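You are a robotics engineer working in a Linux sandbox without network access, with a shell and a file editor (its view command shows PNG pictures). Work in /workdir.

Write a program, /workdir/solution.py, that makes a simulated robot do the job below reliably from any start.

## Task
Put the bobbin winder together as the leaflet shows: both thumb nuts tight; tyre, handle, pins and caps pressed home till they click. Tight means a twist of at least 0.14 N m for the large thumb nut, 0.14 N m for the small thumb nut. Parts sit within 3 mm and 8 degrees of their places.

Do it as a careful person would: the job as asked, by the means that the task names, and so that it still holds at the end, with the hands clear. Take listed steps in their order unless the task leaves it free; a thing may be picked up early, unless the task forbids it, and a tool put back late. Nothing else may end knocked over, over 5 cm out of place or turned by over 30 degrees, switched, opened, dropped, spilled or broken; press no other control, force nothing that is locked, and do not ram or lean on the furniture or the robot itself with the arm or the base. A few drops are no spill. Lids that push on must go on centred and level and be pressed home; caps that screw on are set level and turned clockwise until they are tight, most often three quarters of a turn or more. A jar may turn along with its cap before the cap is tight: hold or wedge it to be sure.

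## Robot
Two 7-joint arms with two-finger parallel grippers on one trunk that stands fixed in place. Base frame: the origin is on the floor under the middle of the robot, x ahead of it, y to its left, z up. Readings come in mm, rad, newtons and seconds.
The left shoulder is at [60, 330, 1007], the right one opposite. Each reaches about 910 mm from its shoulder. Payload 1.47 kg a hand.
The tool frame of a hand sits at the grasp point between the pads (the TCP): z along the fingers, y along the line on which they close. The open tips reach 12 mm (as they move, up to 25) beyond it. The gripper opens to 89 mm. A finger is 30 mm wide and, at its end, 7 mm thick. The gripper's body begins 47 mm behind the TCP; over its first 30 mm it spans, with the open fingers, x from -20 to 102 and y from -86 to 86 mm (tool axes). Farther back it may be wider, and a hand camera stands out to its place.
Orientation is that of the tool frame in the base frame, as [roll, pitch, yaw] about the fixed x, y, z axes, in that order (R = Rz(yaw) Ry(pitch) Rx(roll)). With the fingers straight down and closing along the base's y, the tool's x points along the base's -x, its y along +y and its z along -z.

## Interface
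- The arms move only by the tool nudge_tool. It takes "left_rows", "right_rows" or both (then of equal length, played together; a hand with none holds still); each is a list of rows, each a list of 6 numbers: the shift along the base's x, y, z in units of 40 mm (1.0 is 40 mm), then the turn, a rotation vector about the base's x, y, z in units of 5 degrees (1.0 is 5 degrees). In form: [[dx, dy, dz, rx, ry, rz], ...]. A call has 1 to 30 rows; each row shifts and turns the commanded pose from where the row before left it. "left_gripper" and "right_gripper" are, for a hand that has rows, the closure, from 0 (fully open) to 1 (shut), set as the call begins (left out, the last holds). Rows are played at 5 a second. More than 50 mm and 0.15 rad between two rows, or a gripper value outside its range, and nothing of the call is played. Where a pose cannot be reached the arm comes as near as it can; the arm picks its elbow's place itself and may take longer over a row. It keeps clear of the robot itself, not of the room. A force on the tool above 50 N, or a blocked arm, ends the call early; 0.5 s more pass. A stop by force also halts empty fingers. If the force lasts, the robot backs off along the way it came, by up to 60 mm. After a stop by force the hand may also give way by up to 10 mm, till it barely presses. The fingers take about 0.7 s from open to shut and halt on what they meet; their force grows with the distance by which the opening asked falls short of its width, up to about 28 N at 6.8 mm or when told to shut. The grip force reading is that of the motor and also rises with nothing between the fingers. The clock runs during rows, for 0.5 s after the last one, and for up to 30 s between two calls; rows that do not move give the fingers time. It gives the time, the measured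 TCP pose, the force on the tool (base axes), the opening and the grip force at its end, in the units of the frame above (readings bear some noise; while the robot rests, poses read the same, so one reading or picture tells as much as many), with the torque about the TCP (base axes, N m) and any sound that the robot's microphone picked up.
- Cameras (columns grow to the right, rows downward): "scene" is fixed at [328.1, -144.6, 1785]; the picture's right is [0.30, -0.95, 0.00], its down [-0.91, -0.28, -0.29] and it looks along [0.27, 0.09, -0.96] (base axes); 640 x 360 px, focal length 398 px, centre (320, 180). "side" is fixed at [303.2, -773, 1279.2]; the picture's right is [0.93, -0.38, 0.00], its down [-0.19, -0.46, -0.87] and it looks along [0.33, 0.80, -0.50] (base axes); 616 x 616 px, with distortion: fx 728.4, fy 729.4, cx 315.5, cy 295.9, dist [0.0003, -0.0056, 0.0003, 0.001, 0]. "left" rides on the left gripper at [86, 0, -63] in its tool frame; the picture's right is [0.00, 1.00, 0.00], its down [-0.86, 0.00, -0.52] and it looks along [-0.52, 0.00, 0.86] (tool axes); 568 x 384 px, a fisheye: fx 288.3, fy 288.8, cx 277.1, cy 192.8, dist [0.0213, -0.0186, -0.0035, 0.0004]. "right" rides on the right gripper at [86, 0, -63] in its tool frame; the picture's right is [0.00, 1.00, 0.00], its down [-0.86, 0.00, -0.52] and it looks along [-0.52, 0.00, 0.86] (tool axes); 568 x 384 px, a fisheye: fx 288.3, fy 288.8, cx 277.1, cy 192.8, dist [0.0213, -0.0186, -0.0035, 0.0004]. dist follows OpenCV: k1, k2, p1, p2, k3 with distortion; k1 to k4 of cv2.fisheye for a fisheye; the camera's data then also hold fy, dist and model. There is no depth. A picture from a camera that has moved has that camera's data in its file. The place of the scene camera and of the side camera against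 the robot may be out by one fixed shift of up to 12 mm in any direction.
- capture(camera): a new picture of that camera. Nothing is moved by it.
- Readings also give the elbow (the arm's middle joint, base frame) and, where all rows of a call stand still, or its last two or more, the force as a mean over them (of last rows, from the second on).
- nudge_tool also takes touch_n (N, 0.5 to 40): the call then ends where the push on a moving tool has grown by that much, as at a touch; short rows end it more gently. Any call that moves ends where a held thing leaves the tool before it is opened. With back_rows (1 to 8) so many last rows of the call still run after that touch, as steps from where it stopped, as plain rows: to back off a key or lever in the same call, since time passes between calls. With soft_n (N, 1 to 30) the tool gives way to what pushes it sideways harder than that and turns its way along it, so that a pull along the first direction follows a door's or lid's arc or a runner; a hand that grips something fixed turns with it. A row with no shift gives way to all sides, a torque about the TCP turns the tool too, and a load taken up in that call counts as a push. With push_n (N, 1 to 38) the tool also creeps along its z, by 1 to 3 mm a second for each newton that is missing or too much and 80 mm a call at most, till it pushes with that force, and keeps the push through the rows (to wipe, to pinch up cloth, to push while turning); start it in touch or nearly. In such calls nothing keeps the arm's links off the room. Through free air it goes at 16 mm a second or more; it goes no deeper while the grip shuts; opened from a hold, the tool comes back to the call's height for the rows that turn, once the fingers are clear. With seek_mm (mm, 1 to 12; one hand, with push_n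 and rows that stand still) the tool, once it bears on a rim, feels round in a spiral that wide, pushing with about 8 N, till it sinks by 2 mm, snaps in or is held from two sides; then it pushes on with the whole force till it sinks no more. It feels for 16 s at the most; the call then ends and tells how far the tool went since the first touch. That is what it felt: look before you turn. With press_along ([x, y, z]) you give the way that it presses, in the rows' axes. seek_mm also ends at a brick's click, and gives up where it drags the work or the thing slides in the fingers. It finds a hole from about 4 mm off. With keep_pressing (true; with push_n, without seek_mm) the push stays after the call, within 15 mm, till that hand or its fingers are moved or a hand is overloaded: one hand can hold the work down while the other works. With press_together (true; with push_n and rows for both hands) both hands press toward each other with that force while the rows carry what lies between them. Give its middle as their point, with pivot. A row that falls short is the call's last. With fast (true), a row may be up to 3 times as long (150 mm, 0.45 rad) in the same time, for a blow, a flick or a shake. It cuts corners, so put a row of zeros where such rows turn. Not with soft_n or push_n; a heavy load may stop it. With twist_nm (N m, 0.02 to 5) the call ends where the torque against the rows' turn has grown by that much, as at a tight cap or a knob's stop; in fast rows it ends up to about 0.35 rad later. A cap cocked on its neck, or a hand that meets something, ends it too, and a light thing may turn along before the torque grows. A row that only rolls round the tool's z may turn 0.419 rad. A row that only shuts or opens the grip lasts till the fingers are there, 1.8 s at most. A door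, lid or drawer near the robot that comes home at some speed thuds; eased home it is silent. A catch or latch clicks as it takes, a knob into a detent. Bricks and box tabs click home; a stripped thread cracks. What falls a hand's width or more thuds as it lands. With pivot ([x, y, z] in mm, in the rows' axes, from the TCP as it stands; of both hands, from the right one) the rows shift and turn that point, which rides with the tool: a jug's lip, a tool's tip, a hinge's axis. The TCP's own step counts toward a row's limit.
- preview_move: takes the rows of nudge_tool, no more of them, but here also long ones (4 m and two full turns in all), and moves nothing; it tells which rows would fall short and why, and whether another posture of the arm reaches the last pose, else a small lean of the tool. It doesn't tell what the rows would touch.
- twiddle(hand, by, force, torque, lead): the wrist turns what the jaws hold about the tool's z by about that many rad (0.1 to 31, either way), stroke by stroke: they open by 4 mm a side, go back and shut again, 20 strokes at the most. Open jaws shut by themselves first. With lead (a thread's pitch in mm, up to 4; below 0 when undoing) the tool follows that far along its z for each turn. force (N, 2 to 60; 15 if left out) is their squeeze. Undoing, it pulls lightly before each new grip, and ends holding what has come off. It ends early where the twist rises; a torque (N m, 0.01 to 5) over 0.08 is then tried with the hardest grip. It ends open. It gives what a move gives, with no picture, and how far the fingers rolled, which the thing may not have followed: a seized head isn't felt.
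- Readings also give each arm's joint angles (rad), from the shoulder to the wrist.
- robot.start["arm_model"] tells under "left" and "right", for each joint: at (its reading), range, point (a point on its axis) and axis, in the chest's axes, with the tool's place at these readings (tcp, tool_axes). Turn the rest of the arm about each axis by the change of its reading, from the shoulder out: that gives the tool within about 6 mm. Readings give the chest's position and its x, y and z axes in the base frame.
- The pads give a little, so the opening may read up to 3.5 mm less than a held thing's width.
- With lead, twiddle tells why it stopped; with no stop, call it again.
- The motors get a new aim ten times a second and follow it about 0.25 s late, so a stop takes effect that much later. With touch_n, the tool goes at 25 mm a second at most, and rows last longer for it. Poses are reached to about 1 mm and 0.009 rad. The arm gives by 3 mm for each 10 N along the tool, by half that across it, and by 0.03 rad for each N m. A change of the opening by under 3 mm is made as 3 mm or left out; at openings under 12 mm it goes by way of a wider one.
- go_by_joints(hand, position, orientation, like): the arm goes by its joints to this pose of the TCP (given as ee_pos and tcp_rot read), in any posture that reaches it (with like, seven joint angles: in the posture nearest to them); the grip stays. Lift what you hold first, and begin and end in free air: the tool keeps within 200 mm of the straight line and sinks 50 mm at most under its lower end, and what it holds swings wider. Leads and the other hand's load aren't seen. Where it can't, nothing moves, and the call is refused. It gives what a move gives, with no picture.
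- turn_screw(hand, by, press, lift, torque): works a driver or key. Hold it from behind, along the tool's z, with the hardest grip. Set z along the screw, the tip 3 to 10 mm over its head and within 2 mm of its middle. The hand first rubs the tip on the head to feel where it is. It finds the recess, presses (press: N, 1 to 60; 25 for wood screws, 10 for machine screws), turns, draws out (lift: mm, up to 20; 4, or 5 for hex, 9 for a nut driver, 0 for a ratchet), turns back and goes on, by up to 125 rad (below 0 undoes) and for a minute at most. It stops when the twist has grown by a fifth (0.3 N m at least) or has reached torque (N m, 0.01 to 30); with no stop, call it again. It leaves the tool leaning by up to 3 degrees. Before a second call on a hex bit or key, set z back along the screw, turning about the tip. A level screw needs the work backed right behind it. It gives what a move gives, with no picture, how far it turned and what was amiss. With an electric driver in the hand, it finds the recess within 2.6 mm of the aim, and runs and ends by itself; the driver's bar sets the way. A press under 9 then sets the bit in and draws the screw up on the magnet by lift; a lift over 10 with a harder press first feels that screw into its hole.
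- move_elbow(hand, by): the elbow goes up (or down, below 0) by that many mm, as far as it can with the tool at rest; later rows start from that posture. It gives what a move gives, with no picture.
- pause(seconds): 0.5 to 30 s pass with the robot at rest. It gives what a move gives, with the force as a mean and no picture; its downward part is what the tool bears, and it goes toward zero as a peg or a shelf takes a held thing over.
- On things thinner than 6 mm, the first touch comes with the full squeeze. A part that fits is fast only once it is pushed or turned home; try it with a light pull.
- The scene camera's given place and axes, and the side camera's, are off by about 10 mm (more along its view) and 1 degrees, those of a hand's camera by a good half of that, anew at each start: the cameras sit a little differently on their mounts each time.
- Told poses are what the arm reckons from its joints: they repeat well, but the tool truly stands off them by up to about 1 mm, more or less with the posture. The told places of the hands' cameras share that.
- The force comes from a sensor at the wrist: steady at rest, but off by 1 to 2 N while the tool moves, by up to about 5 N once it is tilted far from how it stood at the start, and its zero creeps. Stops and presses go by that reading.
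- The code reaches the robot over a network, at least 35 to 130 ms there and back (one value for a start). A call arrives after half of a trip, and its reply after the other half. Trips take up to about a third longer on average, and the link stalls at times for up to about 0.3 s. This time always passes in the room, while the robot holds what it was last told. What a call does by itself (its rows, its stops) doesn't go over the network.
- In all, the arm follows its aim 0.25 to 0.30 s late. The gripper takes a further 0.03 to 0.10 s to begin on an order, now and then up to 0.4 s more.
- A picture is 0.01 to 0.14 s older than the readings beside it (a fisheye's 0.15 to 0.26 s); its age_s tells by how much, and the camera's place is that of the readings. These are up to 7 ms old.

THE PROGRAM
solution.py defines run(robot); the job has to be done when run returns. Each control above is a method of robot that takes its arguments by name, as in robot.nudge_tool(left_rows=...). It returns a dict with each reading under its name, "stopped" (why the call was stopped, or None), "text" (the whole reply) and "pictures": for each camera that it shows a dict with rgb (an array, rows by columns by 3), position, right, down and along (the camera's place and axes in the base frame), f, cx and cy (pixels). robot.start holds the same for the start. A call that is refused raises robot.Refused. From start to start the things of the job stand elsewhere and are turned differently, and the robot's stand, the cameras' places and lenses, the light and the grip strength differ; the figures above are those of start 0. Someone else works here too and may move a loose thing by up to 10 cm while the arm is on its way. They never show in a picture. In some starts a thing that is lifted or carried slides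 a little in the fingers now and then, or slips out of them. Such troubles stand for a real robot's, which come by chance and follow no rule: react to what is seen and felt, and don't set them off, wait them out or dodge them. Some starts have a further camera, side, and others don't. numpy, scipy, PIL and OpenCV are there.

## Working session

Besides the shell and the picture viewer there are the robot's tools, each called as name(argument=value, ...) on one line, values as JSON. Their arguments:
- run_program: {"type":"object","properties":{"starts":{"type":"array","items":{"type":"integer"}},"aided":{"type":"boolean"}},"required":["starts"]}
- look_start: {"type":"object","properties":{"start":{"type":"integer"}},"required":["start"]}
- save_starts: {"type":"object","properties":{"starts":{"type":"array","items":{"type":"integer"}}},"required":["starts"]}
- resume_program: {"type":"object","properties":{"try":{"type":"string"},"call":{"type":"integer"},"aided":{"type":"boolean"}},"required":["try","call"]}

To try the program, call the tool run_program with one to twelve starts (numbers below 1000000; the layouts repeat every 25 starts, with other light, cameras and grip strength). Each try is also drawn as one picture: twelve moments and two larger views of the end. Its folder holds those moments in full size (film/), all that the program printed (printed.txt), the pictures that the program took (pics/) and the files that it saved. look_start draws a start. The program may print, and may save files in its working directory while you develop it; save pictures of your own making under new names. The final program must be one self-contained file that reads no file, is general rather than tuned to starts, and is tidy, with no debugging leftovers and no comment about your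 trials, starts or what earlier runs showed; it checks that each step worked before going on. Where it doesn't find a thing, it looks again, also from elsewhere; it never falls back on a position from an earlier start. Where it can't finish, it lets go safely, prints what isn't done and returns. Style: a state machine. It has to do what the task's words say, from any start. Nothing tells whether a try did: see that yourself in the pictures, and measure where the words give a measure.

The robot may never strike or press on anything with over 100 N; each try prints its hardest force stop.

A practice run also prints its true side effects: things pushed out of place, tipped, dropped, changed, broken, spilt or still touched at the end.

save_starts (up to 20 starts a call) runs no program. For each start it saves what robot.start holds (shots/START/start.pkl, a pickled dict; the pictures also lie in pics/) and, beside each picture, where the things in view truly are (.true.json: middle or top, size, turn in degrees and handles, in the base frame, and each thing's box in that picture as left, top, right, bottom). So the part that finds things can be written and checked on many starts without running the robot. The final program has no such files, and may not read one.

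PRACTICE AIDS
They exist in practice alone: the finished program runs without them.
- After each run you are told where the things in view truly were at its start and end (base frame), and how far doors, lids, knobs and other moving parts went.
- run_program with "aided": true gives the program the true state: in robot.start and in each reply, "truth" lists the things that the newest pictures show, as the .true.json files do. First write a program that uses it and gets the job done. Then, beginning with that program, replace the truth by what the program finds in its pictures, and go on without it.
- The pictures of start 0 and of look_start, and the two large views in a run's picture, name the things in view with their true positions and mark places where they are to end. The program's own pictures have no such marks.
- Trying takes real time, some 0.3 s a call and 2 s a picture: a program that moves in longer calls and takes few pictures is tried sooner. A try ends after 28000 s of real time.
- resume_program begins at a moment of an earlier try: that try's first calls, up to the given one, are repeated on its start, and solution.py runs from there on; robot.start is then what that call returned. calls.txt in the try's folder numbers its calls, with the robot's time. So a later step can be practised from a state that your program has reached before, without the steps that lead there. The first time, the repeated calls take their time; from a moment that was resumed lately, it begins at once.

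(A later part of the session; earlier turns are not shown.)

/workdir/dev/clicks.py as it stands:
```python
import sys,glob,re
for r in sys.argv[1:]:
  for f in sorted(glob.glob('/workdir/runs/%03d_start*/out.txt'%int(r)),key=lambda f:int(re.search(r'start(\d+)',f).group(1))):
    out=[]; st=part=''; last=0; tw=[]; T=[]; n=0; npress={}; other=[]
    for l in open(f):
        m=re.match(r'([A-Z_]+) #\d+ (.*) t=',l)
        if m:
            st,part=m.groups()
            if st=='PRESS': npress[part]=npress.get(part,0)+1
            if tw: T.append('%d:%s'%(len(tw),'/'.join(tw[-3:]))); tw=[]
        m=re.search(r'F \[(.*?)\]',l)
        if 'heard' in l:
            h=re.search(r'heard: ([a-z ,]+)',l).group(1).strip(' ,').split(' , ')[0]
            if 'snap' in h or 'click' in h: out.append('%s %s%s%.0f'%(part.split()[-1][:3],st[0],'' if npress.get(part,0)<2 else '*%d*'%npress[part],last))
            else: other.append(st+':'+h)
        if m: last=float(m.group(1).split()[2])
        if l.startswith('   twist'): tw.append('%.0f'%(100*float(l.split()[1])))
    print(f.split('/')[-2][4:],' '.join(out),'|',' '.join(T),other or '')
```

```bash
cd /workdir && cat src/s70_plan.py
```

```text
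from s60_arm import *
# ----------------------------------------------------------------------------
# Choosing a grip
# ----------------------------------------------------------------------------

LEANS = np.r_[0:61:5, 70:151:10]
DEPTHS = (-2.5, -1.5, -0.5, 0.5, 1.5, 2.25, 3, 3.75, 4.5, 6, 8, 11)
SPIN_STEP = 7.5
SPIN_ROTS = spin(np.radians(np.arange(0, 360, SPIN_STEP)), 2)
HOVER = 45.0
PRESS_START = 4.0
TIP_GAP = 0.6


@dataclass(eq=False)
class Grip:
    """The tool's pose in a part's own frame, with the jaws closing across the part's axis."""

    lean: float
    tool: Pose
    width: float
    cost: float = 0.0
    gaps: tuple = ((4.0, 0.0), (2.5, 1.0))  # room beside each open jaw, and what it costs to have so little


def covered(ends):
    """The length and the middle of what lies on the pad of a stretch (two points, across the pad and from its tip)."""
    low, high = 0.0, 1.0
    for a, b, least, most in zip(ends[0], ends[1], (3 - PAD_HALF, 0.5), (PAD_HALF - 3, PAD_LENGTH - 8)):
        first, second = sorted((bound - a) / (b - a + 1e-9) for bound in (least, most))
        low, high = max(low, first), min(high, second)
    return max(high - low, 0) * norm(ends[1] - ends[0]), ends[0] + (low + high) / 2 * (ends[1] - ends[0])


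@cache
def grips_of(kind):
    """The ways in which the pads can lie on this kind of part; the dearest ones pinch it short of its middle."""
    shape, grips = kind.shape, []
    band = np.array(kind.band) - shape.height / 2
    radius = np.hypot(*shape.skin[:, :2].T)
    width = 2 * radius[(shape.skin[:, 2] > band[0] + 0.05) & (shape.skin[:, 2] < band[1] - 0.05)].max()
    proud = shape.skin[np.abs(shape.skin[:, 1]) > width / 2 + 0.4][::3]
    tip = tip_reach(width)
    for lean, aside, depth in itertools.product(np.unique(np.r_[LEANS, -LEANS]), range(-16, 17, 4), DEPTHS):
        rot = hand_frame(0, lean)
        tool = Pose(UP * band.mean() - rot @ [aside, 0, tip - depth], rot)
        others = tool.into(proud)
        if np.any((np.abs(others[:, 0]) < PAD_HALF + 1.5) & (others[:, 2] < tip + 1.5)):
            continue
        for short, cost in ((0.0, 0.0), (0.16 * width, 4.0))[:1 + (60 <= abs(lean) <= 130)]:
            ends = tool.into(band[:, None] * UP - short * np.sign(lean) * level(0))
            hold, middle = covered(np.c_[ends[:, 0], tip - ends[:, 2]])
            if hold >= min(2.0, 0.7 * np.ptp(band)):
                cost += 4 * max(1 - hold / min(np.ptp(band), 12), 0) ** 2 + (middle[0] / 16) ** 2 + (middle[0] / 11) ** 4
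                grips.append(Grip(lean, tool, width, cost + 4 * np.exp(-middle[1] / 2.0)))
                break
    return grips


@cache
def presses_of(kind):
    """Poses with the lower edge of the finger tips a little above the middle of the face that takes the push."""
    height, width = kind.push_face
    point = UP * (height - kind.shape.height / 2 + PRESS_START)
    frames = [(lean, hand_frame(0, lean)) for lean in range(-40, 41, 5)]
    return [Grip(lean, Pose(point - rot @ [-PAD_HALF * np.sign(lean), 0, tip_reach(width)], rot), width,
                 gaps=((0.0, 0.0),)) for lean, rot in frames]


@dataclass(eq=False)
class Stance:
    """A pose of the tool at a body, how wide the jaws may open there, and how far round the body it may be turned."""

    arm: Arm
    body: Body
    grip: Grip
    pose: Pose
    opening: float
    cost: float
    sweep: float = 0.0


class Stances:
    """All ways to set an arm's hand round any of some bodies: a row for each grip, a column for each body and spin.

    `costs` begins as an estimate that is never too high; `settle` brings an entry nearer to its true cost.
    """

    TIP_KEYS = np.array([[x, y, 0] for x in (-PAD_HALF, 0, PAD_HALF) for y in (0, 9.5)])
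    HAND_KEYS = np.r_[box_corners((101,), (-20, 20), (-71,)), box_corners((-26,), (-52, 0, 52), (-47,)), [[-59, 0, -84]]]

    def __init__(self, arm, room, relief, bodies, grips, extras):
        self.arm, self.room, self.relief, self.bodies, self.grips = arm, room, relief, bodies, grips
        self.frames = np.concatenate([np.array([*across(body.axis), body.axis]).T @ SPIN_ROTS for body in bodies])
        self.centres = np.repeat([body.centre for body in bodies], len(SPIN_ROTS), 0)
        self.grip_costs = np.array([grip.cost for grip in grips])
        self.leans = np.array([grip.lean for grip in grips])
        self.costs = np.full((len(grips), len(self.frames)), np.inf, np.float32)
        for lean in np.unique(self.leans):
            self._estimate(np.flatnonzero(self.leans == lean))
        self.costs += extras
        self.reached, self.settled, self.own = set(), {}, {}

    def _estimate(self, rows):
        """Costs for some grips of one lean, from the tool's tilt, the arm's stretch and a few points of the hand."""
        grip, joints = self.grips[rows[0]], self.arm.joints
        rots = self.frames @ grip.tool.rot
        cols = np.flatnonzero((rots[:, 2, 2] < -cosd(62)) & (np.abs(rots[:, 2, 1]) < 0.6)
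                              & (joints.stretch(self.centres + self.frames @ grip.tool.p, rots) < joints.SPAN + 25))
        rots = rots[cols]
        places = self.centres[cols] + np.einsum('cij,gj->gci', self.frames[cols], [self.grips[row].tool.p for row in rows])
        stretch = np.maximum(*(joints.stretch(places + UP * up, rots) for up in (0, HOVER)))
        keys = self.TIP_KEYS + [0, grip.width / 2, tip_reach(grip.width)]
        keys = np.r_[keys, keys * [1, -1, 1], self.HAND_KEYS] @ rots.transpose(0, 2, 1)
        free = self.relief.gap(places.astype(np.float32)[:, :, None] + keys.astype(np.float32), 1) > TIP_GAP
        costs = (np.degrees(np.arccos(np.minimum(-rots[:, 2, 2], 1))) / 35) ** 2 + (rots[:, 2, 1] / 0.25) ** 2
        costs = costs + (np.maximum(stretch - joints.SPAN + 25, 0) / 18) ** 2
        self.costs[np.ix_(rows, cols)] = np.where(free & (stretch < joints.SPAN), costs, np.inf)

    def settle(self, row, col):
        grip, body = self.grips[row], self.bodies[col // len(SPIN_ROTS)]
        pose = Pose(self.centres[col], self.frames[col]) @ grip.tool
        if (grip.lean, col) not in self.reached:
            self.reached.add((grip.lean, col))
            strain = max(self.arm.posture(pose.shifted(UP * up), self.room)[1] for up in (0, HOVER + 20))
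            self.costs[self.leans == grip.lean, col] += 0.4 * strain
        else:
            opening, cost = self._fit_hand(pose, grip, body)
            self.costs[row, col] += cost
            self.settled[row, col] = Stance(self.arm, body, grip, pose, opening, float(self.costs[row, col]))

    def best(self, row, limit=np.inf):
        """The cheapest stance with this grip, or None."""
        while self.costs[row].min() < limit:
            col = int(self.costs[row].argmin())
            if (row, col) in self.settled:
                return self.settled[row, col]
            self.settle(row, col)
        return None

    def best_sweep(self, steps):
        """The cheapest stance from which the hand can turn clockwise by so many steps, or None."""
        spans = (np.arange(len(SPIN_ROTS))[:, None] - np.arange(steps + 1)) % len(SPIN_ROTS)
        totals = self.costs[:, spans].max(2) + self.grip_costs[:, None]
        while np.isfinite(totals.min()):
            row, start = np.unravel_index(totals.argmin(), totals.shape)
            cols = spans[start]
            open_cols = [col for col in cols if (row, col) not in self.settled]
            if not open_cols:
                opening = min(self.settled[row, col].opening for col in cols)
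                return replace(self.settled[row, start], opening=opening, cost=totals[row, start], sweep=steps * SPIN_STEP)
            self.settle(row, max(open_cols, key=lambda col: self.costs[row, col]))
            totals[row] = self.costs[row, spans].max(1) + self.grip_costs[row]
        return None

    def _fit_hand(self, pose, grip, body):
        """The best opening for coming straight down round the body, and a cost for how tight that is."""
        if body not in self.own:
            self.own[body] = Relief(body.centre, 150, 0).add_points(body.points())
        own, relief = self.own[body], self.relief
        shut = pose.out(hand_points(grip.width)[0])
        for gap, cost in grip.gaps:
            fingers, rest = (pose.out(points) for points in hand_points(grip.width + 2 * gap))
            swept = np.r_[fingers, shut]
            if (relief.gap(swept, 1) > TIP_GAP and relief.gap(rest, 6) > 4
                    and own.gap(fingers, 1) > 0.5 and own.gap(rest, 3) > 2):
                cost += 1.5 * (relief.gap(swept, 2) < TIP_GAP) + 0.8 * (relief.gap(swept, 4) < TIP_GAP)
                cost += 0.4 * (relief.gap(swept, 1) < 1.4) + 1.0 * (relief.gap(rest, 12) < 9)
                return grip.width + 2 * gap, cost
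        return grip.width, np.inf


@dataclass(eq=False)
class Carry:
    """A plan to take a body and set it down elsewhere, with the same grip."""

    take: Stance
    put: Stance
    cost: float


def best_carry(takes, puts, limit):
    """A grip that serves at both ends and costs little, or None; the longer the search, the less choosy it gets."""
    bounds = takes.grip_costs + takes.costs.min(1) + (puts.costs.min(1) if puts else 0)
    best = None
    for count, row in enumerate(np.argsort(bounds)):
        if bounds[row] + 0.015 * count >= limit:
            break
        spare = limit - takes.grip_costs[row]
        take = takes.best(row, spare - (puts.costs[row].min() if puts else 0))
        put = take and (puts.best(row, spare - take.cost) if puts else replace(take, cost=0))
        if put:
            limit = takes.grip_costs[row] + take.cost + put.cost
            best = Carry(take, put, limit)
    return best


def cheapest(plans):
    return min((plan for plan in plans if plan), key=lambda plan: plan.cost, default=None)


# ----------------------------------------------------------------------------
# Planning the moves
# ----------------------------------------------------------------------------


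def layings(kind, spot, tilts, step=30):
    """The part on this spot, at these tilts and in all headings."""
    axes = [level(yaw) * sind(tilt) + UP * cosd(tilt)
            for tilt in tilts for yaw in range(0, 360 if 0 < tilt < 180 else 1, step)]
    return [Body(kind.shape, spot + UP * kind.shape.depth(axis), axis, kind) for axis in axes]


def standings(kind, spot):
    """Poses on this spot from which the part comes to stand when it is let go, each with a cost."""
    bodies = layings(kind, spot, [0, min(0.55 * kind.shape.tipping, 35)], 45)
    return {body: 0.0 if body is bodies[0] else 3.0 for body in bodies}


def topplings(kind, spot):
    """Poses on or just over this spot from which an overturned part comes to lie on its side, each with a cost."""
    side = min(kind.shape.rests, key=lambda tilt: abs(tilt - 90))
    return {replace(body, centre=body.centre + UP * drop): short / 5 + drop / 2 for short in (0, 5, 10)
            for body in layings(kind, spot, [side + short], 45) for drop in (0, 2.5, 5)}


class Planner:
    """Plans for one body in the room as it is now. After misses some noise in the costs makes it try other ways."""

    FAIR, WORST = 8.0, 24.0     # costs of a carry
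    AIM = unit([-0.36, 0.0, 0.93])

    def __init__(self, arms, room, body, misses=0):
        self.arms, self.room, self.body = arms, room, body
        random = np.random.default_rng(misses)
        self.noise = lambda *size: random.uniform(0, min(0.8 * misses, 2.5), size)

    def stances(self, options, grips=None, without=()):
        """For each arm, the stances round any of these bodies (a dict that gives a cost for each)."""
        bodies, grips = list(options), grips or grips_of(self.body.kind)
        relief = self.room.relief(bodies[0].centre, without=[self.body, *without])
        extras = np.repeat(list(options.values()), len(SPIN_ROTS))
        extras = extras + self.noise(len(extras)) + self.noise(len(grips), 1)
        return [Stances(arm, self.room, relief, bodies, grips, extras) for arm in self.arms]

    def takes(self, body, without=()):
        both_ways = body.kind.reversible and body.axis[2] < 0.5
        return self.stances(dict.fromkeys([body, replace(body, axis=-body.axis)][:1 + both_ways], 0), without=without)

    def carry(self, takes, puts, limit=WORST):
        best = None
        for take, put in sorted(zip(takes, puts), key=lambda pair: pair[0].costs.min()):
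            best = best_carry(take, put, best.cost if best else limit) or best
        return best

    def grasp_cost(self, without=()):
        """What it costs just to get hold of the body."""
        plan = self.carry(self.takes(self.body, without), [None] * len(self.arms))
        return plan.cost if plan else self.WORST

    def free_spots(self):
        """Level places on the table or on a board with room all round, the handiest first."""
        room = self.room
        relief = room.relief(room.base.p - [100, 0, 0], np.array([200, 450]), [self.body])
        grid = ground_grid(*zip(relief.corner, relief.corner + relief.heights.shape), 0, 1)
        grid[..., 2] = relief.heights
        rough = cv2.morphologyEx(relief.heights, cv2.MORPH_GRADIENT, disc_kernel(1)) > 0.5
        rough |= (relief.heights > room.table + BOARD_THICK + 0.5) | (grid[..., 0] < room.front + 25)
        spare = ndimage.distance_transform_edt(np.pad(~rough, 1))[1:-1, 1:-1] - self.body.shape.size
        costs = np.maximum(35 - spare, 0) / 8 + np.abs(grid[..., 0] - room.front - 100) / 60
        costs += np.abs(grid[..., 1] - room.base.p[1]) / 250
        costs[spare < 6] = np.inf
        for _ in range(3):
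            if np.isfinite(costs.min()):
                spot = grid[np.unravel_index(costs.argmin(), costs.shape)]
                costs[np.linalg.norm(grid - spot, axis=2) < 90] = np.inf
                yield spot

    def first_carry(self, goal):
        """The carry to the goal, or else to a place on the table from which the part gets there better; or None.

        A part that can stand is stood up first, since only then its axis is known well enough.
        """
        body, takes = self.body, self.takes(self.body)
        if not self.carry(takes, [None] * len(takes)):
            return None
        if angle(body.axis, UP) > 135:
            plans = (self.carry(takes, self.stances(topplings(body.kind, spot))) for spot in self.free_spots())
            return next(filter(None, plans), None) or self.aside()
        stand_up = body.shape.rests[0] == 0 and angle(body.axis, UP) > 4
        puts = None if stand_up else self.stances({goal: 0})
        direct = puts and self.carry(takes, puts, self.FAIR)
        if direct:
            return direct
        for spot in self.free_spots():
            aims = self.stances(standings(body.kind, spot)) if stand_up else puts
            direct = self.carry(takes, aims)
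            if direct and direct.cost < self.FAIR + 2 * stand_up:
                return direct
            plan = self._by_way_of(spot, takes, aims, direct.cost - 2 if direct else self.WORST) or direct
            if plan:
                return plan
        return self.carry(takes, self.stances({goal: 0})) or self.aside()

    def _by_way_of(self, spot, takes, aims, limit):
        """The first of two carries that lead to the aims by way of the spot, each cheaper than the limit."""
        stops = layings(self.body.kind, spot, [tilt for tilt in self.body.shape.rests if tilt < 135])
        onward = {stop: self.carry(self.takes(stop), aims, min(limit, 14)) for stop in stops}
        least = min((plan.cost for plan in onward.values() if plan), default=None)
        if least is None:
            return None
        stops = {stop: plan.cost - least for stop, plan in onward.items() if plan and plan.cost < least + 2.5}
        return self.carry(takes, self.stances(stops), limit)

    def restings(self, spot, drops=(0,)):
        """All poses in which the part may be left on this spot; the nearer to upright and to the ground, the cheaper."""
        return {replace(body, centre=body.centre + UP * drop): angle(body.axis, UP) / 25 + drop
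                for body in layings(self.body.kind, spot, self.body.shape.rests, 45) for drop in drops}

    def aside(self):
        """A carry that only takes the part to a free spot, or None."""
        takes = self.takes(self.body)
        plans = (self.carry(takes, self.stances(self.restings(spot)), self.WORST + 8) for spot in self.free_spots())
        return next(filter(None, plans), None)

    def put_down(self, arm):
        """A stance that sets the body, as the arm holds it, on a free spot; or None."""
        held = arm.held
        grips = [Grip(0, Pose(held.centre, np.array([*across(held.axis), held.axis]).T).inverse(), arm.width)]
        plans = (self.stances(self.restings(spot, (0, 2, 5)), grips)[self.arms.index(arm)].best(0)
                 for spot in self.free_spots())
        return next(filter(None, plans), None)

    def _coaxial(self):
        return [other for other in self.room.mounted() if norm((other.centre - self.body.centre)[:2]) < 2]

    def press(self):
        """A stance for pressing on the body with the finger tips, or None."""
        options = self.stances({self.body: 0}, presses_of(self.body.kind), self._coaxial())
        return cheapest(stances.best(row) for stances in options for row in range(len(stances.grips)))

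    def sweep(self, wanted):
        """A stance from which the body can be turned clockwise, as far as wanted if that can be; or None."""
        above = [other for other in self._coaxial() if other.centre[2] > self.body.centre[2]]
        grips = [grip for grip in grips_of(self.body.kind) if abs(grip.lean) <= 35 and grip.cost < 3]
        options, steps = self.stances({self.body: 0}, grips, above), int(np.ceil(wanted / SPIN_STEP))
        plans = [stances.best_sweep(count) for stances in options for count in {min(steps, n) for n in (14, 10, 6, 3)}]
        return cheapest(plan and replace(plan, cost=plan.cost - plan.sweep / 15) for plan in plans)

    def viewpoints(self, arm):
        """Two poses from which the arm's camera sees the body closely, aslant, and from different sides."""
        body, room = self.body, self.room
        relief, others = room.relief(body.centre), room.relief(body.centre, without=[body, *self._coaxial()])
        cloud, options = np.concatenate(hand_points(0))[::3], []
        for aside, lean, roll in itertools.product(range(-60, 61, 30), (5, 20, 35, 50), range(-140, 141, 70)):
            rot = hand_frame(arm.joints.azimuth(body.centre) + aside, lean, roll)
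            pose, sight = aimed(body.centre, rot, 135 + 0.7 * body.shape.size, self.AIM), rot @ self.AIM
            lift = max(18 - relief.gap(pose.out(cloud), 8), 0)
            pose = pose.shifted(-sight * lift / max(abs(sight[2]), 0.3))
            if lift < 60 and relief.gap(pose.out(cloud), 8) > 12:
                hidden = others.gap(body.centre - sight * np.arange(body.shape.radius + 4, 120.0)[:, None], 3) < 0
                cost = 0.4 * arm.posture(pose, room)[1] + ((angle(sight, -UP) - 40) / 14) ** 2 + lift / 15 + 3 * hidden
                options.append((cost + abs(roll) / 140 + self.noise(), pose, sight))
        options = [option for option in options if np.isfinite(option[0])]
        pairs = [(a[0] + b[0] + (max(60 - angle(a[2], b[2]), 0) / 12) ** 2, a[1], b[1])
                 for a, b in itertools.combinations(options, 2)]
        return list(min(pairs, key=lambda pair: pair[0])[1:]) if pairs else []
```

run_program(starts=[25,26,27,28,29,30,31,32,33,34,35,36])

```text
start 25: the program ran to its end; ended at 2014 s after 1452 calls; force stops 0; side effects: none; picture: runs/029_start25/film.png
truly, at the start (base frame, mm): brass spacer middle [837.0, -165.0, 745.0], turned 104.0 degrees; brass spacer middle [639.0, -24.0, 745.0], turned 78.0 degrees; bobbin spindle middle [713.0, -350.0, 761.0], turned -34.0 degrees; brass bobbin middle [832.0, -22.0, 746.0], turned -97.0 degrees; drive wheel middle [620.0, -376.0, 753.0], turned -7.0 degrees; tension disc middle [607.0, 302.0, 758.0], turned -94.0 degrees; tension disc middle [611.0, 362.0, 758.0], turned -94.0 degrees; tension spring middle [532.0, 411.0, 746.0], turned -57.0 degrees; felt pad middle [683.0, 313.0, 758.0], turned -94.0 degrees; cotton spool middle [782.0, 376.0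, 769.0], turned -94.0 degrees; rubber tyre middle [728.0, -61.0, 751.0], turned 151.0 degrees; bobbin cap middle [672.0, -160.0, 755.0], turned -90.0 degrees; large thumb nut middle [566.0, -34.0, 747.0], turned -174.0 degrees; crank handle middle [590.0, 65.0, 749.0], turned 62.0 degrees; small thumb nut middle [723.0, 452.0, 754.0], turned -116.0 degrees; spool pin middle [751.0, 337.0, 756.0], turned 168.0 degrees
truly, at the end (base frame, mm): brass spacer middle [736.0, 91.0, 761.0], turned 155.0 degrees; brass spacer middle [737.0, 30.0, 761.0], turned 84.0 degrees; bobbin spindle middle [736.0, 91.0, 787.0], turned -4.0 degrees; brass bobbin middle [736.0, 91.0, 793.0], turned -75.0 degrees; drive wheel middle [736.0, 31.0, 779.0], turned -90.0 degrees; tension disc middle [704.0, 149.0, 773.0], turned -153.0 degrees; tension disc middle [705.0, 149.0, 768.0], turned -109.0 degrees; tension spring middle [704.0, 148.0, 782.0], turned 161.0 degrees; felt pad middle [767.0, 183.0, 780.0], turned -109.0 degrees; cotton spool middle [766.0, 183.0, 803.0], turned -116.0 degrees; rubber tyre middle [736.0, 91.0, 773.0], turned -149.0 degrees; bobbin cap middle [736.0, 91.0, 808.0], turned -128.0 degrees; large thumb nut middle [736.0, 30.0, 798.0], turned -157.0 degrees; crank handle middle [736.0, -2.0, 796.0], turned -110.0 degrees; small thumb nut middle [704.0, 148.0, 794.0], turned -90.0 degrees; spool pin middle [766.0, 183.0, 795.0], turned 54.0 degrees

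start 26: the program ran to its end; ended at 1888 s after 1296 calls; force stops 0; side effects: none; picture: runs/029_start26/film.png
truly, at the start (base frame, mm): brass spacer middle [760.0, -270.0, 753.0], turned 30.0 degrees; brass spacer middle [775.0, -224.0, 753.0], turned 119.0 degrees; bobbin spindle middle [589.0, 28.0, 761.0], turned 120.0 degrees; brass bobbin middle [624.0, -390.0, 754.0], turned -103.0 degrees; drive wheel middle [759.0, -408.0, 761.0], turned -166.0 degrees; tension disc middle [607.0, 179.0, 758.0], turned -92.0 degrees; tension disc middle [608.0, 239.0, 758.0], turned -92.0 degrees; tension spring middle [688.0, 337.0, 754.0], turned -14.0 degrees; felt pad middle [682.0, 192.0, 758.0], turned -91.0 degrees; cotton spool middle [779.0, 259.0, 769.0], turned -92.0 degrees; rubber tyre middle [627.0, -98.0, 744.0], turned 155.0 degrees; bobbin cap middle [668.0, -270.0, 755.0], turned -88.0 degrees; large thumb nut middle [570.0, -235.0, 755.0], turned 62.0 degrees; crank handle middle [811.0, -182.0, 756.0], turned -12.0 degrees; small thumb nut middle [736.0, 429.0, 746.0], turned 125.0 degrees; spool pin middle [728.0, 171.0, 756.0], turned 59.0 degrees
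truly, at the end (base frame, mm): brass spacer middle [737.0, -9.0, 761.0], turned 49.0 degrees; brass spacer middle [737.0, -70.0, 761.0], turned 141.0 degrees; bobbin spindle middle [737.0, -9.0, 787.0], turned 119.0 degrees; brass bobbin middle [737.0, -9.0, 793.0], turned -84.0 degrees; drive wheel middle [737.0, -69.0, 779.0], turned -88.0 degrees; tension disc middle [705.0, 48.0, 773.0], turned 31.0 degrees; tension disc middle [705.0, 48.0, 768.0], turned -114.0 degrees; tension spring middle [704.0, 48.0, 782.0], turned -60.0 degrees; felt pad middle [766.0, 83.0, 780.0], turned -99.0 degrees; cotton spool middle [766.0, 82.0, 803.0], turned -103.0 degrees; rubber tyre middle [737.0, -9.0, 773.0], turned 141.0 degrees; bobbin cap middle [737.0, -9.0, 808.0], turned -80.0 degrees; large thumb nut middle [737.0, -70.0, 798.0], turned 96.0 degrees; crank handle middle [738.0, -102.0, 796.0], turned -126.0 degrees; small thumb nut middle [705.0, 48.0, 794.0], turned 75.0 degrees; spool pin middle [766.0, 83.0, 795.0], turned 60.0 degrees

start 27: the program ran to its end; ended at 1985 s after 1331 calls; force stops 0; side effects: none; picture: runs/029_start27/film.png
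truly, at the start (base frame, mm): brass spacer middle [640.0, -291.0, 753.0], turned -76.0 degrees; brass spacer middle [563.0, 43.0, 745.0], turned -168.0 degrees; bobbin spindle middle [587.0, -441.0, 749.0], turned 12.0 degrees; brass bobbin middle [532.0, -241.0, 746.0], turned 19.0 degrees; drive wheel middle [806.0, -366.0, 761.0], turned 87.0 degrees; tension disc middle [604.0, 189.0, 758.0], turned -91.0 degrees; tension disc middle [605.0, 249.0, 758.0], turned -91.0 degrees; tension spring middle [661.0, 472.0, 746.0], turned 168.0 degrees; felt pad middle [679.0, 204.0, 758.0], turned -91.0 degrees; cotton spool middle [775.0, 273.0, 769.0], turned -91.0 degrees; rubber tyre middle [682.0, -439.0, 744.0], turned -17.0 degrees; bobbin cap middle [672.0, -260.0, 755.0], turned -90.0 degrees; large thumb nut middle [720.0, -249.0, 755.0], turned 149.0 degrees; crank handle middle [816.0, 12.0, 748.0], turned 89.0 degrees; small thumb nut middle [768.0, 221.0, 754.0], turned 33.0 degrees; spool pin middle [529.0, 271.0, 748.0], turned -133.0 degrees
truly, at the end (base frame, mm): brass spacer middle [737.0, -70.0, 761.0], turned -55.0 degrees; brass spacer middle [737.0, -9.0, 761.0], turned 169.0 degrees; bobbin spindle middle [737.0, -9.0, 787.0], turned 39.0 degrees; brass bobbin middle [736.0, -9.0, 793.0], turned 33.0 degrees; drive wheel middle [736.0, -69.0, 779.0], turned -89.0 degrees; tension disc middle [704.0, 48.0, 773.0], turned -112.0 degrees; tension disc middle [705.0, 49.0, 768.0], turned -148.0 degrees; tension spring middle [706.0, 47.0, 782.0], turned 112.0 degrees; felt pad middle [767.0, 82.0, 780.0], turned -105.0 degrees; cotton spool middle [767.0, 82.0, 803.0], turned -113.0 degrees; rubber tyre middle [737.0, -9.0, 773.0], turned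 -29.0 degrees; bobbin cap middle [737.0, -9.0, 808.0], turned -83.0 degrees; large thumb nut middle [736.0, -70.0, 798.0], turned 176.0 degrees; crank handle middle [737.0, -102.0, 796.0], turned 59.0 degrees; small thumb nut middle [705.0, 48.0, 794.0], turned 84.0 degrees; spool pin middle [767.0, 82.0, 795.0], turned 113.0 degrees

start 28: the program ran to its end; ended at 2094 s after 1502 calls; force stops 0; side effects: none; picture: runs/029_start28/film.png
truly, at the start (base frame, mm): brass spacer middle [613.0, -12.0, 745.0], turned 63.0 degrees; brass spacer middle [830.0, 112.0, 745.0], turned 41.0 degrees; bobbin spindle middle [623.0, 107.0, 761.0], turned -121.0 degrees; brass bobbin middle [594.0, -350.0, 746.0], turned 106.0 degrees; drive wheel middle [720.0, -304.0, 761.0], turned -160.0 degrees; tension disc middle [598.0, 289.0, 758.0], turned -88.0 degrees; tension disc middle [596.0, 349.0, 758.0], turned -88.0 degrees; tension spring middle [747.0, 321.0, 754.0], turned 114.0 degrees; felt pad middle [672.0, 306.0, 758.0], turned -88.0 degrees; cotton spool middle [765.0, 379.0, 769.0], turned -88.0 degrees; rubber tyre middle [522.0, -289.0, 744.0], turned -13.0 degrees; bobbin cap middle [672.0, -160.0, 755.0], turned -90.0 degrees; large thumb nut middle [679.0, -394.0, 747.0], turned -112.0 degrees; crank handle middle [609.0, 60.0, 748.0], turned -99.0 degrees; small thumb nut middle [634.0, 543.0, 746.0], turned -7.0 degrees; spool pin middle [781.0, 250.0, 751.0], turned -29.0 degrees
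truly, at the end (base frame, mm): brass spacer middle [737.0, 90.0, 761.0], turned 71.0 degrees; brass spacer middle [737.0, 30.0, 761.0], turned 44.0 degrees; bobbin spindle middle [737.0, 91.0, 787.0], turned -137.0 degrees; brass bobbin middle [737.0, 90.0, 793.0], turned 136.0 degrees; drive wheel middle [737.0, 30.0, 779.0], turned -90.0 degrees; tension disc middle [705.0, 148.0, 773.0], turned 99.0 degrees; tension disc middle [705.0, 148.0, 768.0], turned -13.0 degrees; tension spring middle [705.0, 148.0, 782.0], turned 25.0 degrees; felt pad middle [770.0, 172.0, 780.0], turned -18.0 degrees; cotton spool middle [767.0, 182.0, 803.0], turned -113.0 degrees; rubber tyre middle [737.0, 91.0, 773.0], turned 16.0 degrees; bobbin cap middle [737.0, 91.0, 808.0], turned -76.0 degrees; large thumb nut middle [737.0, 30.0, 798.0], turned -65.0 degrees; crank handle middle [737.0, -3.0, 796.0], turned -166.0 degrees; small thumb nut middle [705.0, 148.0, 794.0], turned -15.0 degrees; spool pin middle [767.0, 182.0, 795.0], turned 168.0 degrees

start 29: the program ran to its end; ended at 2224 s after 1517 calls; force stops 0; side effects: none; picture: runs/029_start29/film.png
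truly, at the start (base frame, mm): brass spacer middle [698.0, -404.0, 753.0], turned -134.0 degrees; brass spacer middle [525.0, -239.0, 745.0], turned 9.0 degrees; bobbin spindle middle [564.0, -132.0, 761.0], turned -35.0 degrees; brass bobbin middle [584.0, -469.0, 746.0], turned -96.0 degrees; drive wheel middle [803.0, -390.0, 761.0], turned 39.0 degrees; tension disc middle [602.0, 180.0, 758.0], turned -90.0 degrees; tension disc middle [602.0, 240.0, 758.0], turned -90.0 degrees; tension spring middle [532.0, 229.0, 746.0], turned 179.0 degrees; felt pad middle [677.0, 195.0, 758.0], turned -90.0 degrees; cotton spool middle [772.0, 265.0, 769.0], turned -90.0 degrees; rubber tyre middle [559.0, -389.0, 749.0], turned 59.0 degrees; bobbin cap middle [672.0, -260.0, 755.0], turned -90.0 degrees; large thumb nut middle [619.0, -261.0, 755.0], turned 143.0 degrees; crank handle middle [697.0, -202.0, 757.0], turned 128.0 degrees; small thumb nut middle [722.0, 190.0, 754.0], turned -62.0 degrees; spool pin middle [624.0, 457.0, 748.0], turned 9.0 degrees
truly, at the end (base frame, mm): brass spacer middle [737.0, -69.0, 761.0], turned 167.0 degrees; brass spacer middle [737.0, -9.0, 761.0], turned 17.0 degrees; bobbin spindle middle [736.0, -10.0, 787.0], turned -28.0 degrees; brass bobbin middle [737.0, -10.0, 793.0], turned -51.0 degrees; drive wheel middle [737.0, -69.0, 779.0], turned -92.0 degrees; tension disc middle [705.0, 48.0, 773.0], turned -100.0 degrees; tension disc middle [705.0, 48.0, 768.0], turned -97.0 degrees; tension spring middle [704.0, 48.0, 782.0], turned -129.0 degrees; felt pad middle [767.0, 82.0, 780.0], turned -97.0 degrees; cotton spool middle [767.0, 82.0, 803.0], turned -112.0 degrees; rubber tyre middle [736.0, -10.0, 773.0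], turned -11.0 degrees; bobbin cap middle [736.0, -10.0, 808.0], turned 29.0 degrees; large thumb nut middle [737.0, -70.0, 798.0], turned 165.0 degrees; crank handle middle [735.0, -102.0, 796.0], turned 90.0 degrees; small thumb nut middle [705.0, 48.0, 794.0], turned -78.0 degrees; spool pin middle [767.0, 82.0, 795.0], turned 90.0 degrees

start 30: the program ran to its end; ended at 1944 s after 1301 calls; force stops 0; side effects: none; picture: runs/029_start30/film.png
truly, at the start (base frame, mm): brass spacer middle [547.0, -117.0, 745.0], turned 172.0 degrees; brass spacer middle [607.0, -64.0, 745.0], turned -110.0 degrees; bobbin spindle middle [817.0, -268.0, 769.0], turned 51.0 degrees; brass bobbin middle [725.0, -150.0, 750.0], turned -177.0 degrees; drive wheel middle [690.0, -374.0, 761.0], turned -180.0 degrees; tension disc middle [602.0, 180.0, 758.0], turned -90.0 degrees; tension disc middle [602.0, 240.0, 758.0], turned -90.0 degrees; tension spring middle [540.0, 16.0, 746.0], turned 156.0 degrees; felt pad middle [677.0, 195.0, 758.0], turned -90.0 degrees; cotton spool middle [772.0, 265.0, 769.0], turned -90.0 degrees; rubber tyre middle [624.0, -501.0, 744.0], turned 56.0 degrees; bobbin cap middle [672.0, -260.0, 755.0], turned -90.0 degrees; large thumb nut middle [616.0, -282.0, 755.0], turned 61.0 degrees; crank handle middle [527.0, -176.0, 748.0], turned 101.0 degrees; small thumb nut middle [836.0, 348.0, 749.0], turned -16.0 degrees; spool pin middle [811.0, 445.0, 748.0], turned -55.0 degrees
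truly, at the end (base frame, mm): brass spacer middle [737.0, -9.0, 761.0], turned 162.0 degrees; brass spacer middle [736.0, -69.0, 761.0], turned -112.0 degrees; bobbin spindle middle [736.0, -9.0, 787.0], turned 75.0 degrees; brass bobbin middle [736.0, -9.0, 793.0], turned 135.0 degrees; drive wheel middle [736.0, -69.0, 779.0], turned -90.0 degrees; tension disc middle [705.0, 49.0, 768.0], turned 1.0 degrees; tension disc middle [704.0, 49.0, 773.0], turned -120.0 degrees; tension spring middle [705.0, 49.0, 782.0], turned 149.0 degrees; felt pad middle [767.0, 83.0, 780.0], turned -97.0 degrees; cotton spool middle [766.0, 83.0, 803.0], turned -112.0 degrees; rubber tyre middle [736.0, -9.0, 773.0], turned 110.0 degrees; bobbin cap middle [736.0, -9.0, 808.0], turned -120.0 degrees; large thumb nut middle [736.0, -70.0, 798.0], turned 133.0 degrees; crank handle middle [736.0, -102.0, 796.0], turned -150.0 degrees; small thumb nut middle [705.0, 48.0, 794.0], turned -43.0 degrees; spool pin middle [766.0, 83.0, 795.0], turned 90.0 degrees

start 31: the program ran to its end; ended at 1896 s after 1239 calls; force stops 0; side effects: none; picture: runs/029_start31/film.png
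truly, at the start (base frame, mm): brass spacer middle [642.0, -225.0, 753.0], turned -70.0 degrees; brass spacer middle [630.0, -84.0, 745.0], turned 11.0 degrees; bobbin spindle middle [812.0, -171.0, 769.0], turned -128.0 degrees; brass bobbin middle [519.0, -251.0, 746.0], turned -41.0 degrees; drive wheel middle [682.0, -397.0, 761.0], turned 88.0 degrees; tension disc middle [591.0, 220.0, 758.0], turned -99.0 degrees; tension disc middle [600.0, 279.0, 758.0], turned -99.0 degrees; tension spring middle [600.0, 38.0, 746.0], turned 35.0 degrees; felt pad middle [667.0, 223.0, 758.0], turned -99.0 degrees; cotton spool middle [772.0, 278.0, 769.0], turned -99.0 degrees; rubber tyre middle [541.0, -120.0, 744.0], turned 132.0 degrees; bobbin cap middle [672.0, -260.0, 755.0], turned -90.0 degrees; large thumb nut middle [530.0, -327.0, 747.0], turned -151.0 degrees; crank handle middle [512.0, -42.0, 749.0], turned -148.0 degrees; small thumb nut middle [514.0, 403.0, 746.0], turned -68.0 degrees; spool pin middle [833.0, 402.0, 751.0], turned 139.0 degrees
truly, at the end (base frame, mm): brass spacer middle [737.0, -70.0, 761.0], turned -60.0 degrees; brass spacer middle [737.0, -9.0, 761.0], turned 3.0 degrees; bobbin spindle middle [736.0, -9.0, 787.0], turned -114.0 degrees; brass bobbin middle [737.0, -9.0, 793.0], turned -25.0 degrees; drive wheel middle [737.0, -69.0, 779.0], turned -89.0 degrees; tension disc middle [705.0, 48.0, 768.0], turned -114.0 degrees; tension disc middle [705.0, 49.0, 773.0], turned -129.0 degrees; tension spring middle [706.0, 48.0, 782.0], turned 36.0 degrees; felt pad middle [767.0, 82.0, 780.0], turned -114.0 degrees; cotton spool middle [766.0, 83.0, 803.0], turned -111.0 degrees; rubber tyre middle [736.0, -9.0, 773.0],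 turned 131.0 degrees; bobbin cap middle [736.0, -9.0, 808.0], turned -105.0 degrees; large thumb nut middle [737.0, -70.0, 798.0], turned -116.0 degrees; crank handle middle [737.0, -102.0, 796.0], turned 85.0 degrees; small thumb nut middle [705.0, 48.0, 794.0], turned -107.0 degrees; spool pin middle [767.0, 83.0, 795.0], turned 113.0 degrees

start 32: the program ran to its end; ended at 1992 s after 1355 calls; force stops 0; side effects: none; picture: runs/029_start32/film.png
truly, at the start (base frame, mm): brass spacer middle [556.0, -286.0, 749.0], turned 98.0 degrees; brass spacer middle [595.0, 93.0, 745.0], turned 100.0 degrees; bobbin spindle middle [716.0, -194.0, 769.0], turned -26.0 degrees; brass bobbin middle [656.0, -311.0, 754.0], turned -99.0 degrees; drive wheel middle [806.0, -367.0, 761.0], turned 153.0 degrees; tension disc middle [618.0, 182.0, 758.0], turned -86.0 degrees; tension disc middle [613.0, 242.0, 758.0], turned -86.0 degrees; tension spring middle [740.0, 324.0, 754.0], turned 16.0 degrees; felt pad middle [692.0, 203.0, 758.0], turned -86.0 degrees; cotton spool middle [781.0, 280.0, 769.0], turned -86.0 degrees; rubber tyre middle [586.0, -92.0, 744.0], turned -153.0 degrees; bobbin cap middle [672.0, -260.0, 755.0], turned -90.0 degrees; large thumb nut middle [617.0, -205.0, 755.0], turned 68.0 degrees; crank handle middle [643.0, -80.0, 748.0], turned -161.0 degrees; small thumb nut middle [758.0, 408.0, 749.0], turned 40.0 degrees; spool pin middle [593.0, 371.0, 754.0], turned 32.0 degrees
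truly, at the end (base frame, mm): brass spacer middle [737.0, -70.0, 761.0], turned 92.0 degrees; brass spacer middle [737.0, -9.0, 761.0], turned 78.0 degrees; bobbin spindle middle [737.0, -10.0, 787.0], turned -6.0 degrees; brass bobbin middle [737.0, -9.0, 793.0], turned -77.0 degrees; drive wheel middle [736.0, -70.0, 779.0], turned -88.0 degrees; tension disc middle [705.0, 48.0, 773.0], turned -101.0 degrees; tension disc middle [705.0, 48.0, 768.0], turned -153.0 degrees; tension spring middle [706.0, 48.0, 782.0], turned -7.0 degrees; felt pad middle [767.0, 82.0, 780.0], turned -100.0 degrees; cotton spool middle [767.0, 82.0, 803.0], turned -100.0 degrees; rubber tyre middle [737.0, -10.0, 773.0], turned -159.0 degrees; bobbin cap middle [737.0, -10.0, 808.0], turned -157.0 degrees; large thumb nut middle [736.0, -70.0, 798.0], turned 111.0 degrees; crank handle middle [738.0, -103.0, 796.0], turned 60.0 degrees; small thumb nut middle [705.0, 48.0, 794.0], turned 36.0 degrees; spool pin middle [767.0, 82.0, 795.0], turned 112.0 degrees

start 33: the program ran to its end; ended at 2122 s after 1466 calls; force stops 1, the hardest at 50 N; side effects: none; picture: runs/029_start33/film.png
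truly, at the start (base frame, mm): brass spacer middle [632.0, -347.0, 753.0], turned 30.0 degrees; brass spacer middle [636.0, -169.0, 753.0], turned 37.0 degrees; bobbin spindle middle [502.0, -20.0, 761.0], turned 81.0 degrees; brass bobbin middle [524.0, -78.0, 746.0], turned -6.0 degrees; drive wheel middle [500.0, -325.0, 759.0], turned -134.0 degrees; tension disc middle [552.0, 230.0, 758.0], turned -90.0 degrees; tension disc middle [552.0, 290.0, 758.0], turned -90.0 degrees; tension spring middle [565.0, 384.0, 754.0], turned -84.0 degrees; felt pad middle [627.0, 245.0, 758.0], turned -90.0 degrees; cotton spool middle [722.0, 315.0, 769.0], turned -90.0 degrees; rubber tyre middle [806.0, -201.0, 744.0], turned -2.0 degrees; bobbin cap middle [622.0, -210.0, 755.0], turned -90.0 degrees; large thumb nut middle [535.0, -146.0, 755.0], turned -84.0 degrees; crank handle middle [740.0, -213.0, 756.0], turned -137.0 degrees; small thumb nut middle [686.0, 198.0, 754.0], turned -146.0 degrees; spool pin middle [846.0, 313.0, 748.0], turned -160.0 degrees
truly, at the end (base frame, mm): brass spacer middle [687.0, 41.0, 761.0], turned -68.0 degrees; brass spacer middle [687.0, -20.0, 761.0], turned -32.0 degrees; bobbin spindle middle [686.0, 41.0, 787.0], turned -151.0 degrees; brass bobbin middle [686.0, 40.0, 793.0], turned 40.0 degrees; drive wheel middle [686.0, -20.0, 779.0], turned -90.0 degrees; tension disc middle [654.0, 99.0, 773.0], turned -127.0 degrees; tension disc middle [655.0, 98.0, 768.0], turned -22.0 degrees; tension spring middle [655.0, 97.0, 782.0], turned -152.0 degrees; felt pad middle [717.0, 132.0, 780.0], turned -173.0 degrees; cotton spool middle [717.0, 132.0, 803.0], turned 22.0 degrees; rubber tyre middle [686.0, 41.0, 773.0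], turned 2.0 degrees; bobbin cap middle [686.0, 41.0, 808.0], turned -90.0 degrees; large thumb nut middle [687.0, -20.0, 798.0], turned -45.0 degrees; crank handle middle [686.0, -53.0, 796.0], turned -120.0 degrees; small thumb nut middle [655.0, 98.0, 794.0], turned 172.0 degrees; spool pin middle [716.0, 132.0, 795.0], turned 120.0 degrees

start 34: the program ran to its end; ended at 2291 s after 1634 calls; force stops 0; side effects: none; picture: runs/029_start34/film.png
truly, at the start (base frame, mm): brass spacer middle [681.0, -288.0, 753.0], turned -97.0 degrees; brass spacer middle [659.0, -327.0, 745.0], turned 76.0 degrees; bobbin spindle middle [539.0, -156.0, 761.0], turned -140.0 degrees; brass bobbin middle [840.0, -24.0, 746.0], turned -95.0 degrees; drive wheel middle [844.0, -205.0, 759.0], turned -121.0 degrees; tension disc middle [589.0, 282.0, 758.0], turned -94.0 degrees; tension disc middle [593.0, 342.0, 758.0], turned -94.0 degrees; tension spring middle [643.0, 518.0, 746.0], turned -153.0 degrees; felt pad middle [664.0, 292.0, 758.0], turned -94.0 degrees; cotton spool middle [764.0, 355.0, 769.0], turned -94.0 degrees; rubber tyre middle [722.0, -238.0, 752.0], turned -121.0 degrees; bobbin cap middle [672.0, -160.0, 755.0], turned -90.0 degrees; large thumb nut middle [558.0, -36.0, 747.0], turned -155.0 degrees; crank handle middle [715.0, -93.0, 756.0], turned -66.0 degrees; small thumb nut middle [796.0, 284.0, 754.0], turned 109.0 degrees; spool pin middle [708.0, 299.0, 756.0], turned -90.0 degrees
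truly, at the end (base frame, mm): brass spacer middle [737.0, 30.0, 761.0], turned -76.0 degrees; brass spacer middle [737.0, 91.0, 761.0], turned -166.0 degrees; bobbin spindle middle [737.0, 91.0, 787.0], turned -115.0 degrees; brass bobbin middle [737.0, 91.0, 793.0], turned -80.0 degrees; drive wheel middle [737.0, 31.0, 779.0], turned -91.0 degrees; tension disc middle [705.0, 148.0, 768.0], turned -92.0 degrees; tension disc middle [705.0, 148.0, 773.0], turned -31.0 degrees; tension spring middle [705.0, 148.0, 782.0], turned 133.0 degrees; felt pad middle [766.0, 182.0, 780.0], turned -110.0 degrees; cotton spool middle [767.0, 183.0, 803.0], turned -109.0 degrees; rubber tyre middle [737.0, 91.0, 773.0], turned -113.0 degrees; bobbin cap middle [737.0, 91.0, 808.0], turned -90.0 degrees; large thumb nut middle [737.0, 30.0, 798.0], turned -132.0 degrees; crank handle middle [736.0, -2.0, 796.0], turned 170.0 degrees; small thumb nut middle [705.0, 148.0, 794.0], turned 84.0 degrees; spool pin middle [767.0, 183.0, 795.0], turned -172.0 degrees

start 35: the program ran to its end; ended at 1905 s after 1305 calls; force stops 0; side effects: none; picture: runs/029_start35/film.png
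truly, at the start (base frame, mm): brass spacer middle [625.0, 29.0, 745.0], turned 18.0 degrees; brass spacer middle [535.0, 44.0, 745.0], turned -27.0 degrees; bobbin spindle middle [565.0, -177.0, 761.0], turned 48.0 degrees; brass bobbin middle [587.0, -519.0, 746.0], turned -142.0 degrees; drive wheel middle [755.0, -452.0, 761.0], turned -71.0 degrees; tension disc middle [602.0, 130.0, 758.0], turned -90.0 degrees; tension disc middle [602.0, 190.0, 758.0], turned -90.0 degrees; tension spring middle [532.0, 157.0, 746.0], turned -176.0 degrees; felt pad middle [677.0, 145.0, 758.0], turned -90.0 degrees; cotton spool middle [772.0, 215.0, 769.0], turned -90.0 degrees; rubber tyre middle [560.0, -341.0, 750.0], turned -108.0 degrees; bobbin cap middle [672.0, -310.0, 755.0], turned -90.0 degrees; large thumb nut middle [509.0, -183.0, 747.0], turned -134.0 degrees; crank handle middle [543.0, -251.0, 748.0], turned -85.0 degrees; small thumb nut middle [685.0, 413.0, 746.0], turned -82.0 degrees; spool pin middle [579.0, -86.0, 748.0], turned -161.0 degrees
truly, at the end (base frame, mm): brass spacer middle [736.0, -59.0, 761.0], turned -4.0 degrees; brass spacer middle [737.0, -119.0, 761.0], turned -57.0 degrees; bobbin spindle middle [736.0, -59.0, 787.0], turned 49.0 degrees; brass bobbin middle [736.0, -59.0, 793.0], turned -105.0 degrees; drive wheel middle [737.0, -119.0, 779.0], turned -88.0 degrees; tension disc middle [705.0, -1.0, 773.0], turned -90.0 degrees; tension disc middle [704.0, -2.0, 768.0], turned -110.0 degrees; tension spring middle [705.0, -1.0, 782.0], turned 166.0 degrees; felt pad middle [766.0, 32.0, 780.0], turned -97.0 degrees; cotton spool middle [766.0, 32.0, 803.0], turned -105.0 degrees; rubber tyre middle [736.0, -59.0,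 773.0], turned -85.0 degrees; bobbin cap middle [736.0, -59.0, 808.0], turned -165.0 degrees; large thumb nut middle [737.0, -120.0, 798.0], turned -119.0 degrees; crank handle middle [738.0, -152.0, 796.0], turned -173.0 degrees; small thumb nut middle [704.0, -2.0, 794.0], turned -107.0 degrees; spool pin middle [766.0, 33.0, 795.0], turned 120.0 degrees

start 36: the program ran to its end; ended at 2441 s after 1710 calls; force stops 0; side effects: none; picture: runs/029_start36/film.png
truly, at the start (base frame, mm): brass spacer middle [558.0, 18.0, 745.0], turned -83.0 degrees; brass spacer middle [591.0, 67.0, 745.0], turned 83.0 degrees; bobbin spindle middle [590.0, 200.0, 761.0], turned -124.0 degrees; brass bobbin middle [629.0, -318.0, 750.0], turned -1.0 degrees; drive wheel middle [829.0, -317.0, 760.0], turned 91.0 degrees; tension disc middle [608.0, 276.0, 758.0], turned -90.0 degrees; tension disc middle [608.0, 336.0, 758.0], turned -90.0 degrees; tension spring middle [648.0, 93.0, 746.0], turned 133.0 degrees; felt pad middle [683.0, 291.0, 758.0], turned -90.0 degrees; cotton spool middle [777.0, 362.0, 769.0], turned -90.0 degrees; rubber tyre middle [729.0, -290.0, 752.0], turned 175.0 degrees; bobbin cap middle [675.0, -169.0, 755.0], turned -94.0 degrees; large thumb nut middle [516.0, -307.0, 747.0], turned -173.0 degrees; crank handle middle [861.0, -207.0, 749.0], turned 144.0 degrees; small thumb nut middle [556.0, 566.0, 746.0], turned -95.0 degrees; spool pin middle [555.0, 303.0, 753.0], turned -113.0 degrees
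truly, at the end (base frame, mm): brass spacer middle [737.0, 91.0, 761.0], turned -76.0 degrees; brass spacer middle [737.0, 31.0, 761.0], turned -93.0 degrees; bobbin spindle middle [737.0, 91.0, 787.0], turned -132.0 degrees; brass bobbin middle [737.0, 91.0, 793.0], turned 123.0 degrees; drive wheel middle [737.0, 31.0, 779.0], turned -91.0 degrees; tension disc middle [705.0, 148.0, 773.0], turned 112.0 degrees; tension disc middle [705.0, 148.0, 768.0], turned -89.0 degrees; tension spring middle [705.0, 148.0, 782.0], turned 126.0 degrees; felt pad middle [767.0, 182.0, 780.0], turned -105.0 degrees; cotton spool middle [766.0, 183.0, 803.0], turned -112.0 degrees; rubber tyre middle [737.0, 91.0, 773.0], turned -138.0 degrees; bobbin cap middle [737.0, 91.0, 808.0], turned -102.0 degrees; large thumb nut middle [737.0, 30.0, 797.0], turned -133.0 degrees; crank handle middle [736.0, -2.0, 796.0], turned -54.0 degrees; small thumb nut middle [705.0, 148.0, 794.0], turned -113.0 degrees; spool pin middle [766.0, 182.0, 795.0], turned 90.0 degrees
```

```bash
cd /workdir && for k in 25 26 27 28 29 30 31 32 33 34 35 36; do echo "== $k"; grep -E "Setback|Not done|put together|REFUSED|Traceback" runs/029_start$k/out.txt; done; python dev/clicks.py 29
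```

```text
== 25
The bobbin winder is put together.
== 26
The bobbin winder is put together.
== 27
The bobbin winder is put together.
== 28
Setback in PICK: the thread guide slipped out of the fingers
The bobbin winder is put together.
== 29
Setback in VERIFY: the tension spring has not gone all the way down
The bobbin winder is put together.
== 30
The bobbin winder is put together.
== 31
The bobbin winder is put together.
== 32
The bobbin winder is put together.
== 33
Setback in PICK: the fingers did not get hold of the rubber tyre
The bobbin winder is put together.
== 34
Setback in FIT: the small thumb nut slipped out of the fingers
The bobbin winder is put together.
== 35
The bobbin winder is put together.
== 36
Setback in PICK: the spacer slipped out of the fingers
Setback in PICK: the drive wheel slipped out of the fingers
Setback in FIT: the large thumb nut slipped out of the fingers
    REFUSED go_by_joints it found no way there; nothing moved
The bobbin winder is put together.
start25 tyr P22 han F10 pin F19 gui F13 cap F22 cap F12 | 3:-15/23/23 3:-2/24/27 
start26 tyr F20 han F14 pin F17 gui F18 cap F10 cap F17 | 5:17/19/21 3:-17/23/25 
start27 tyr F18 han F18 pin F12 gui F24 cap F14 cap F21 | 3:-13/20/22 4:20/19/23 
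start28 tyr F21 han F13 pin P19 gui F10 cap P24 cap P20 | 9:17/22/24 5:14/25/21 ['PICK:thud stopped in row']
start29 tyr F20 han F6 pin F11 gui P17 cap F20 cap F12 | 6:17/18/23 8:17/16/26 
start30 tyr P23 han F19 pin F17 gui F18 cap F18 cap F21 | 5:17/19/23 3:-15/23/24 
start31 tyr F17 han F14 pin F14 gui F18 cap F14 cap F18 | 3:-9/23/22 5:17/21/20 
start32 tyr P23 han F15 pin F19 gui P26 cap P24 cap F20 | 7:17/20/23 5:21/17/24 
start33 tyr P28 han F6 pin F13 gui F18 cap F14 cap P18 | 3:-4/18/22 3:-9/21/24 
start34 tyr F19 han P17 pin F15 gui F10 cap F10 cap F14 | 3:-10/23/22 6:18/21/22 
start35 tyr F21 han F6 pin F14 gui F16 cap F12 cap P23 | 3:-1/23/24 3:1/24/29 
start36 tyr P22 han F15 pin F14 gui F17 cap F17 cap F21 | 6:18/18/32 4:16/20/21 
```

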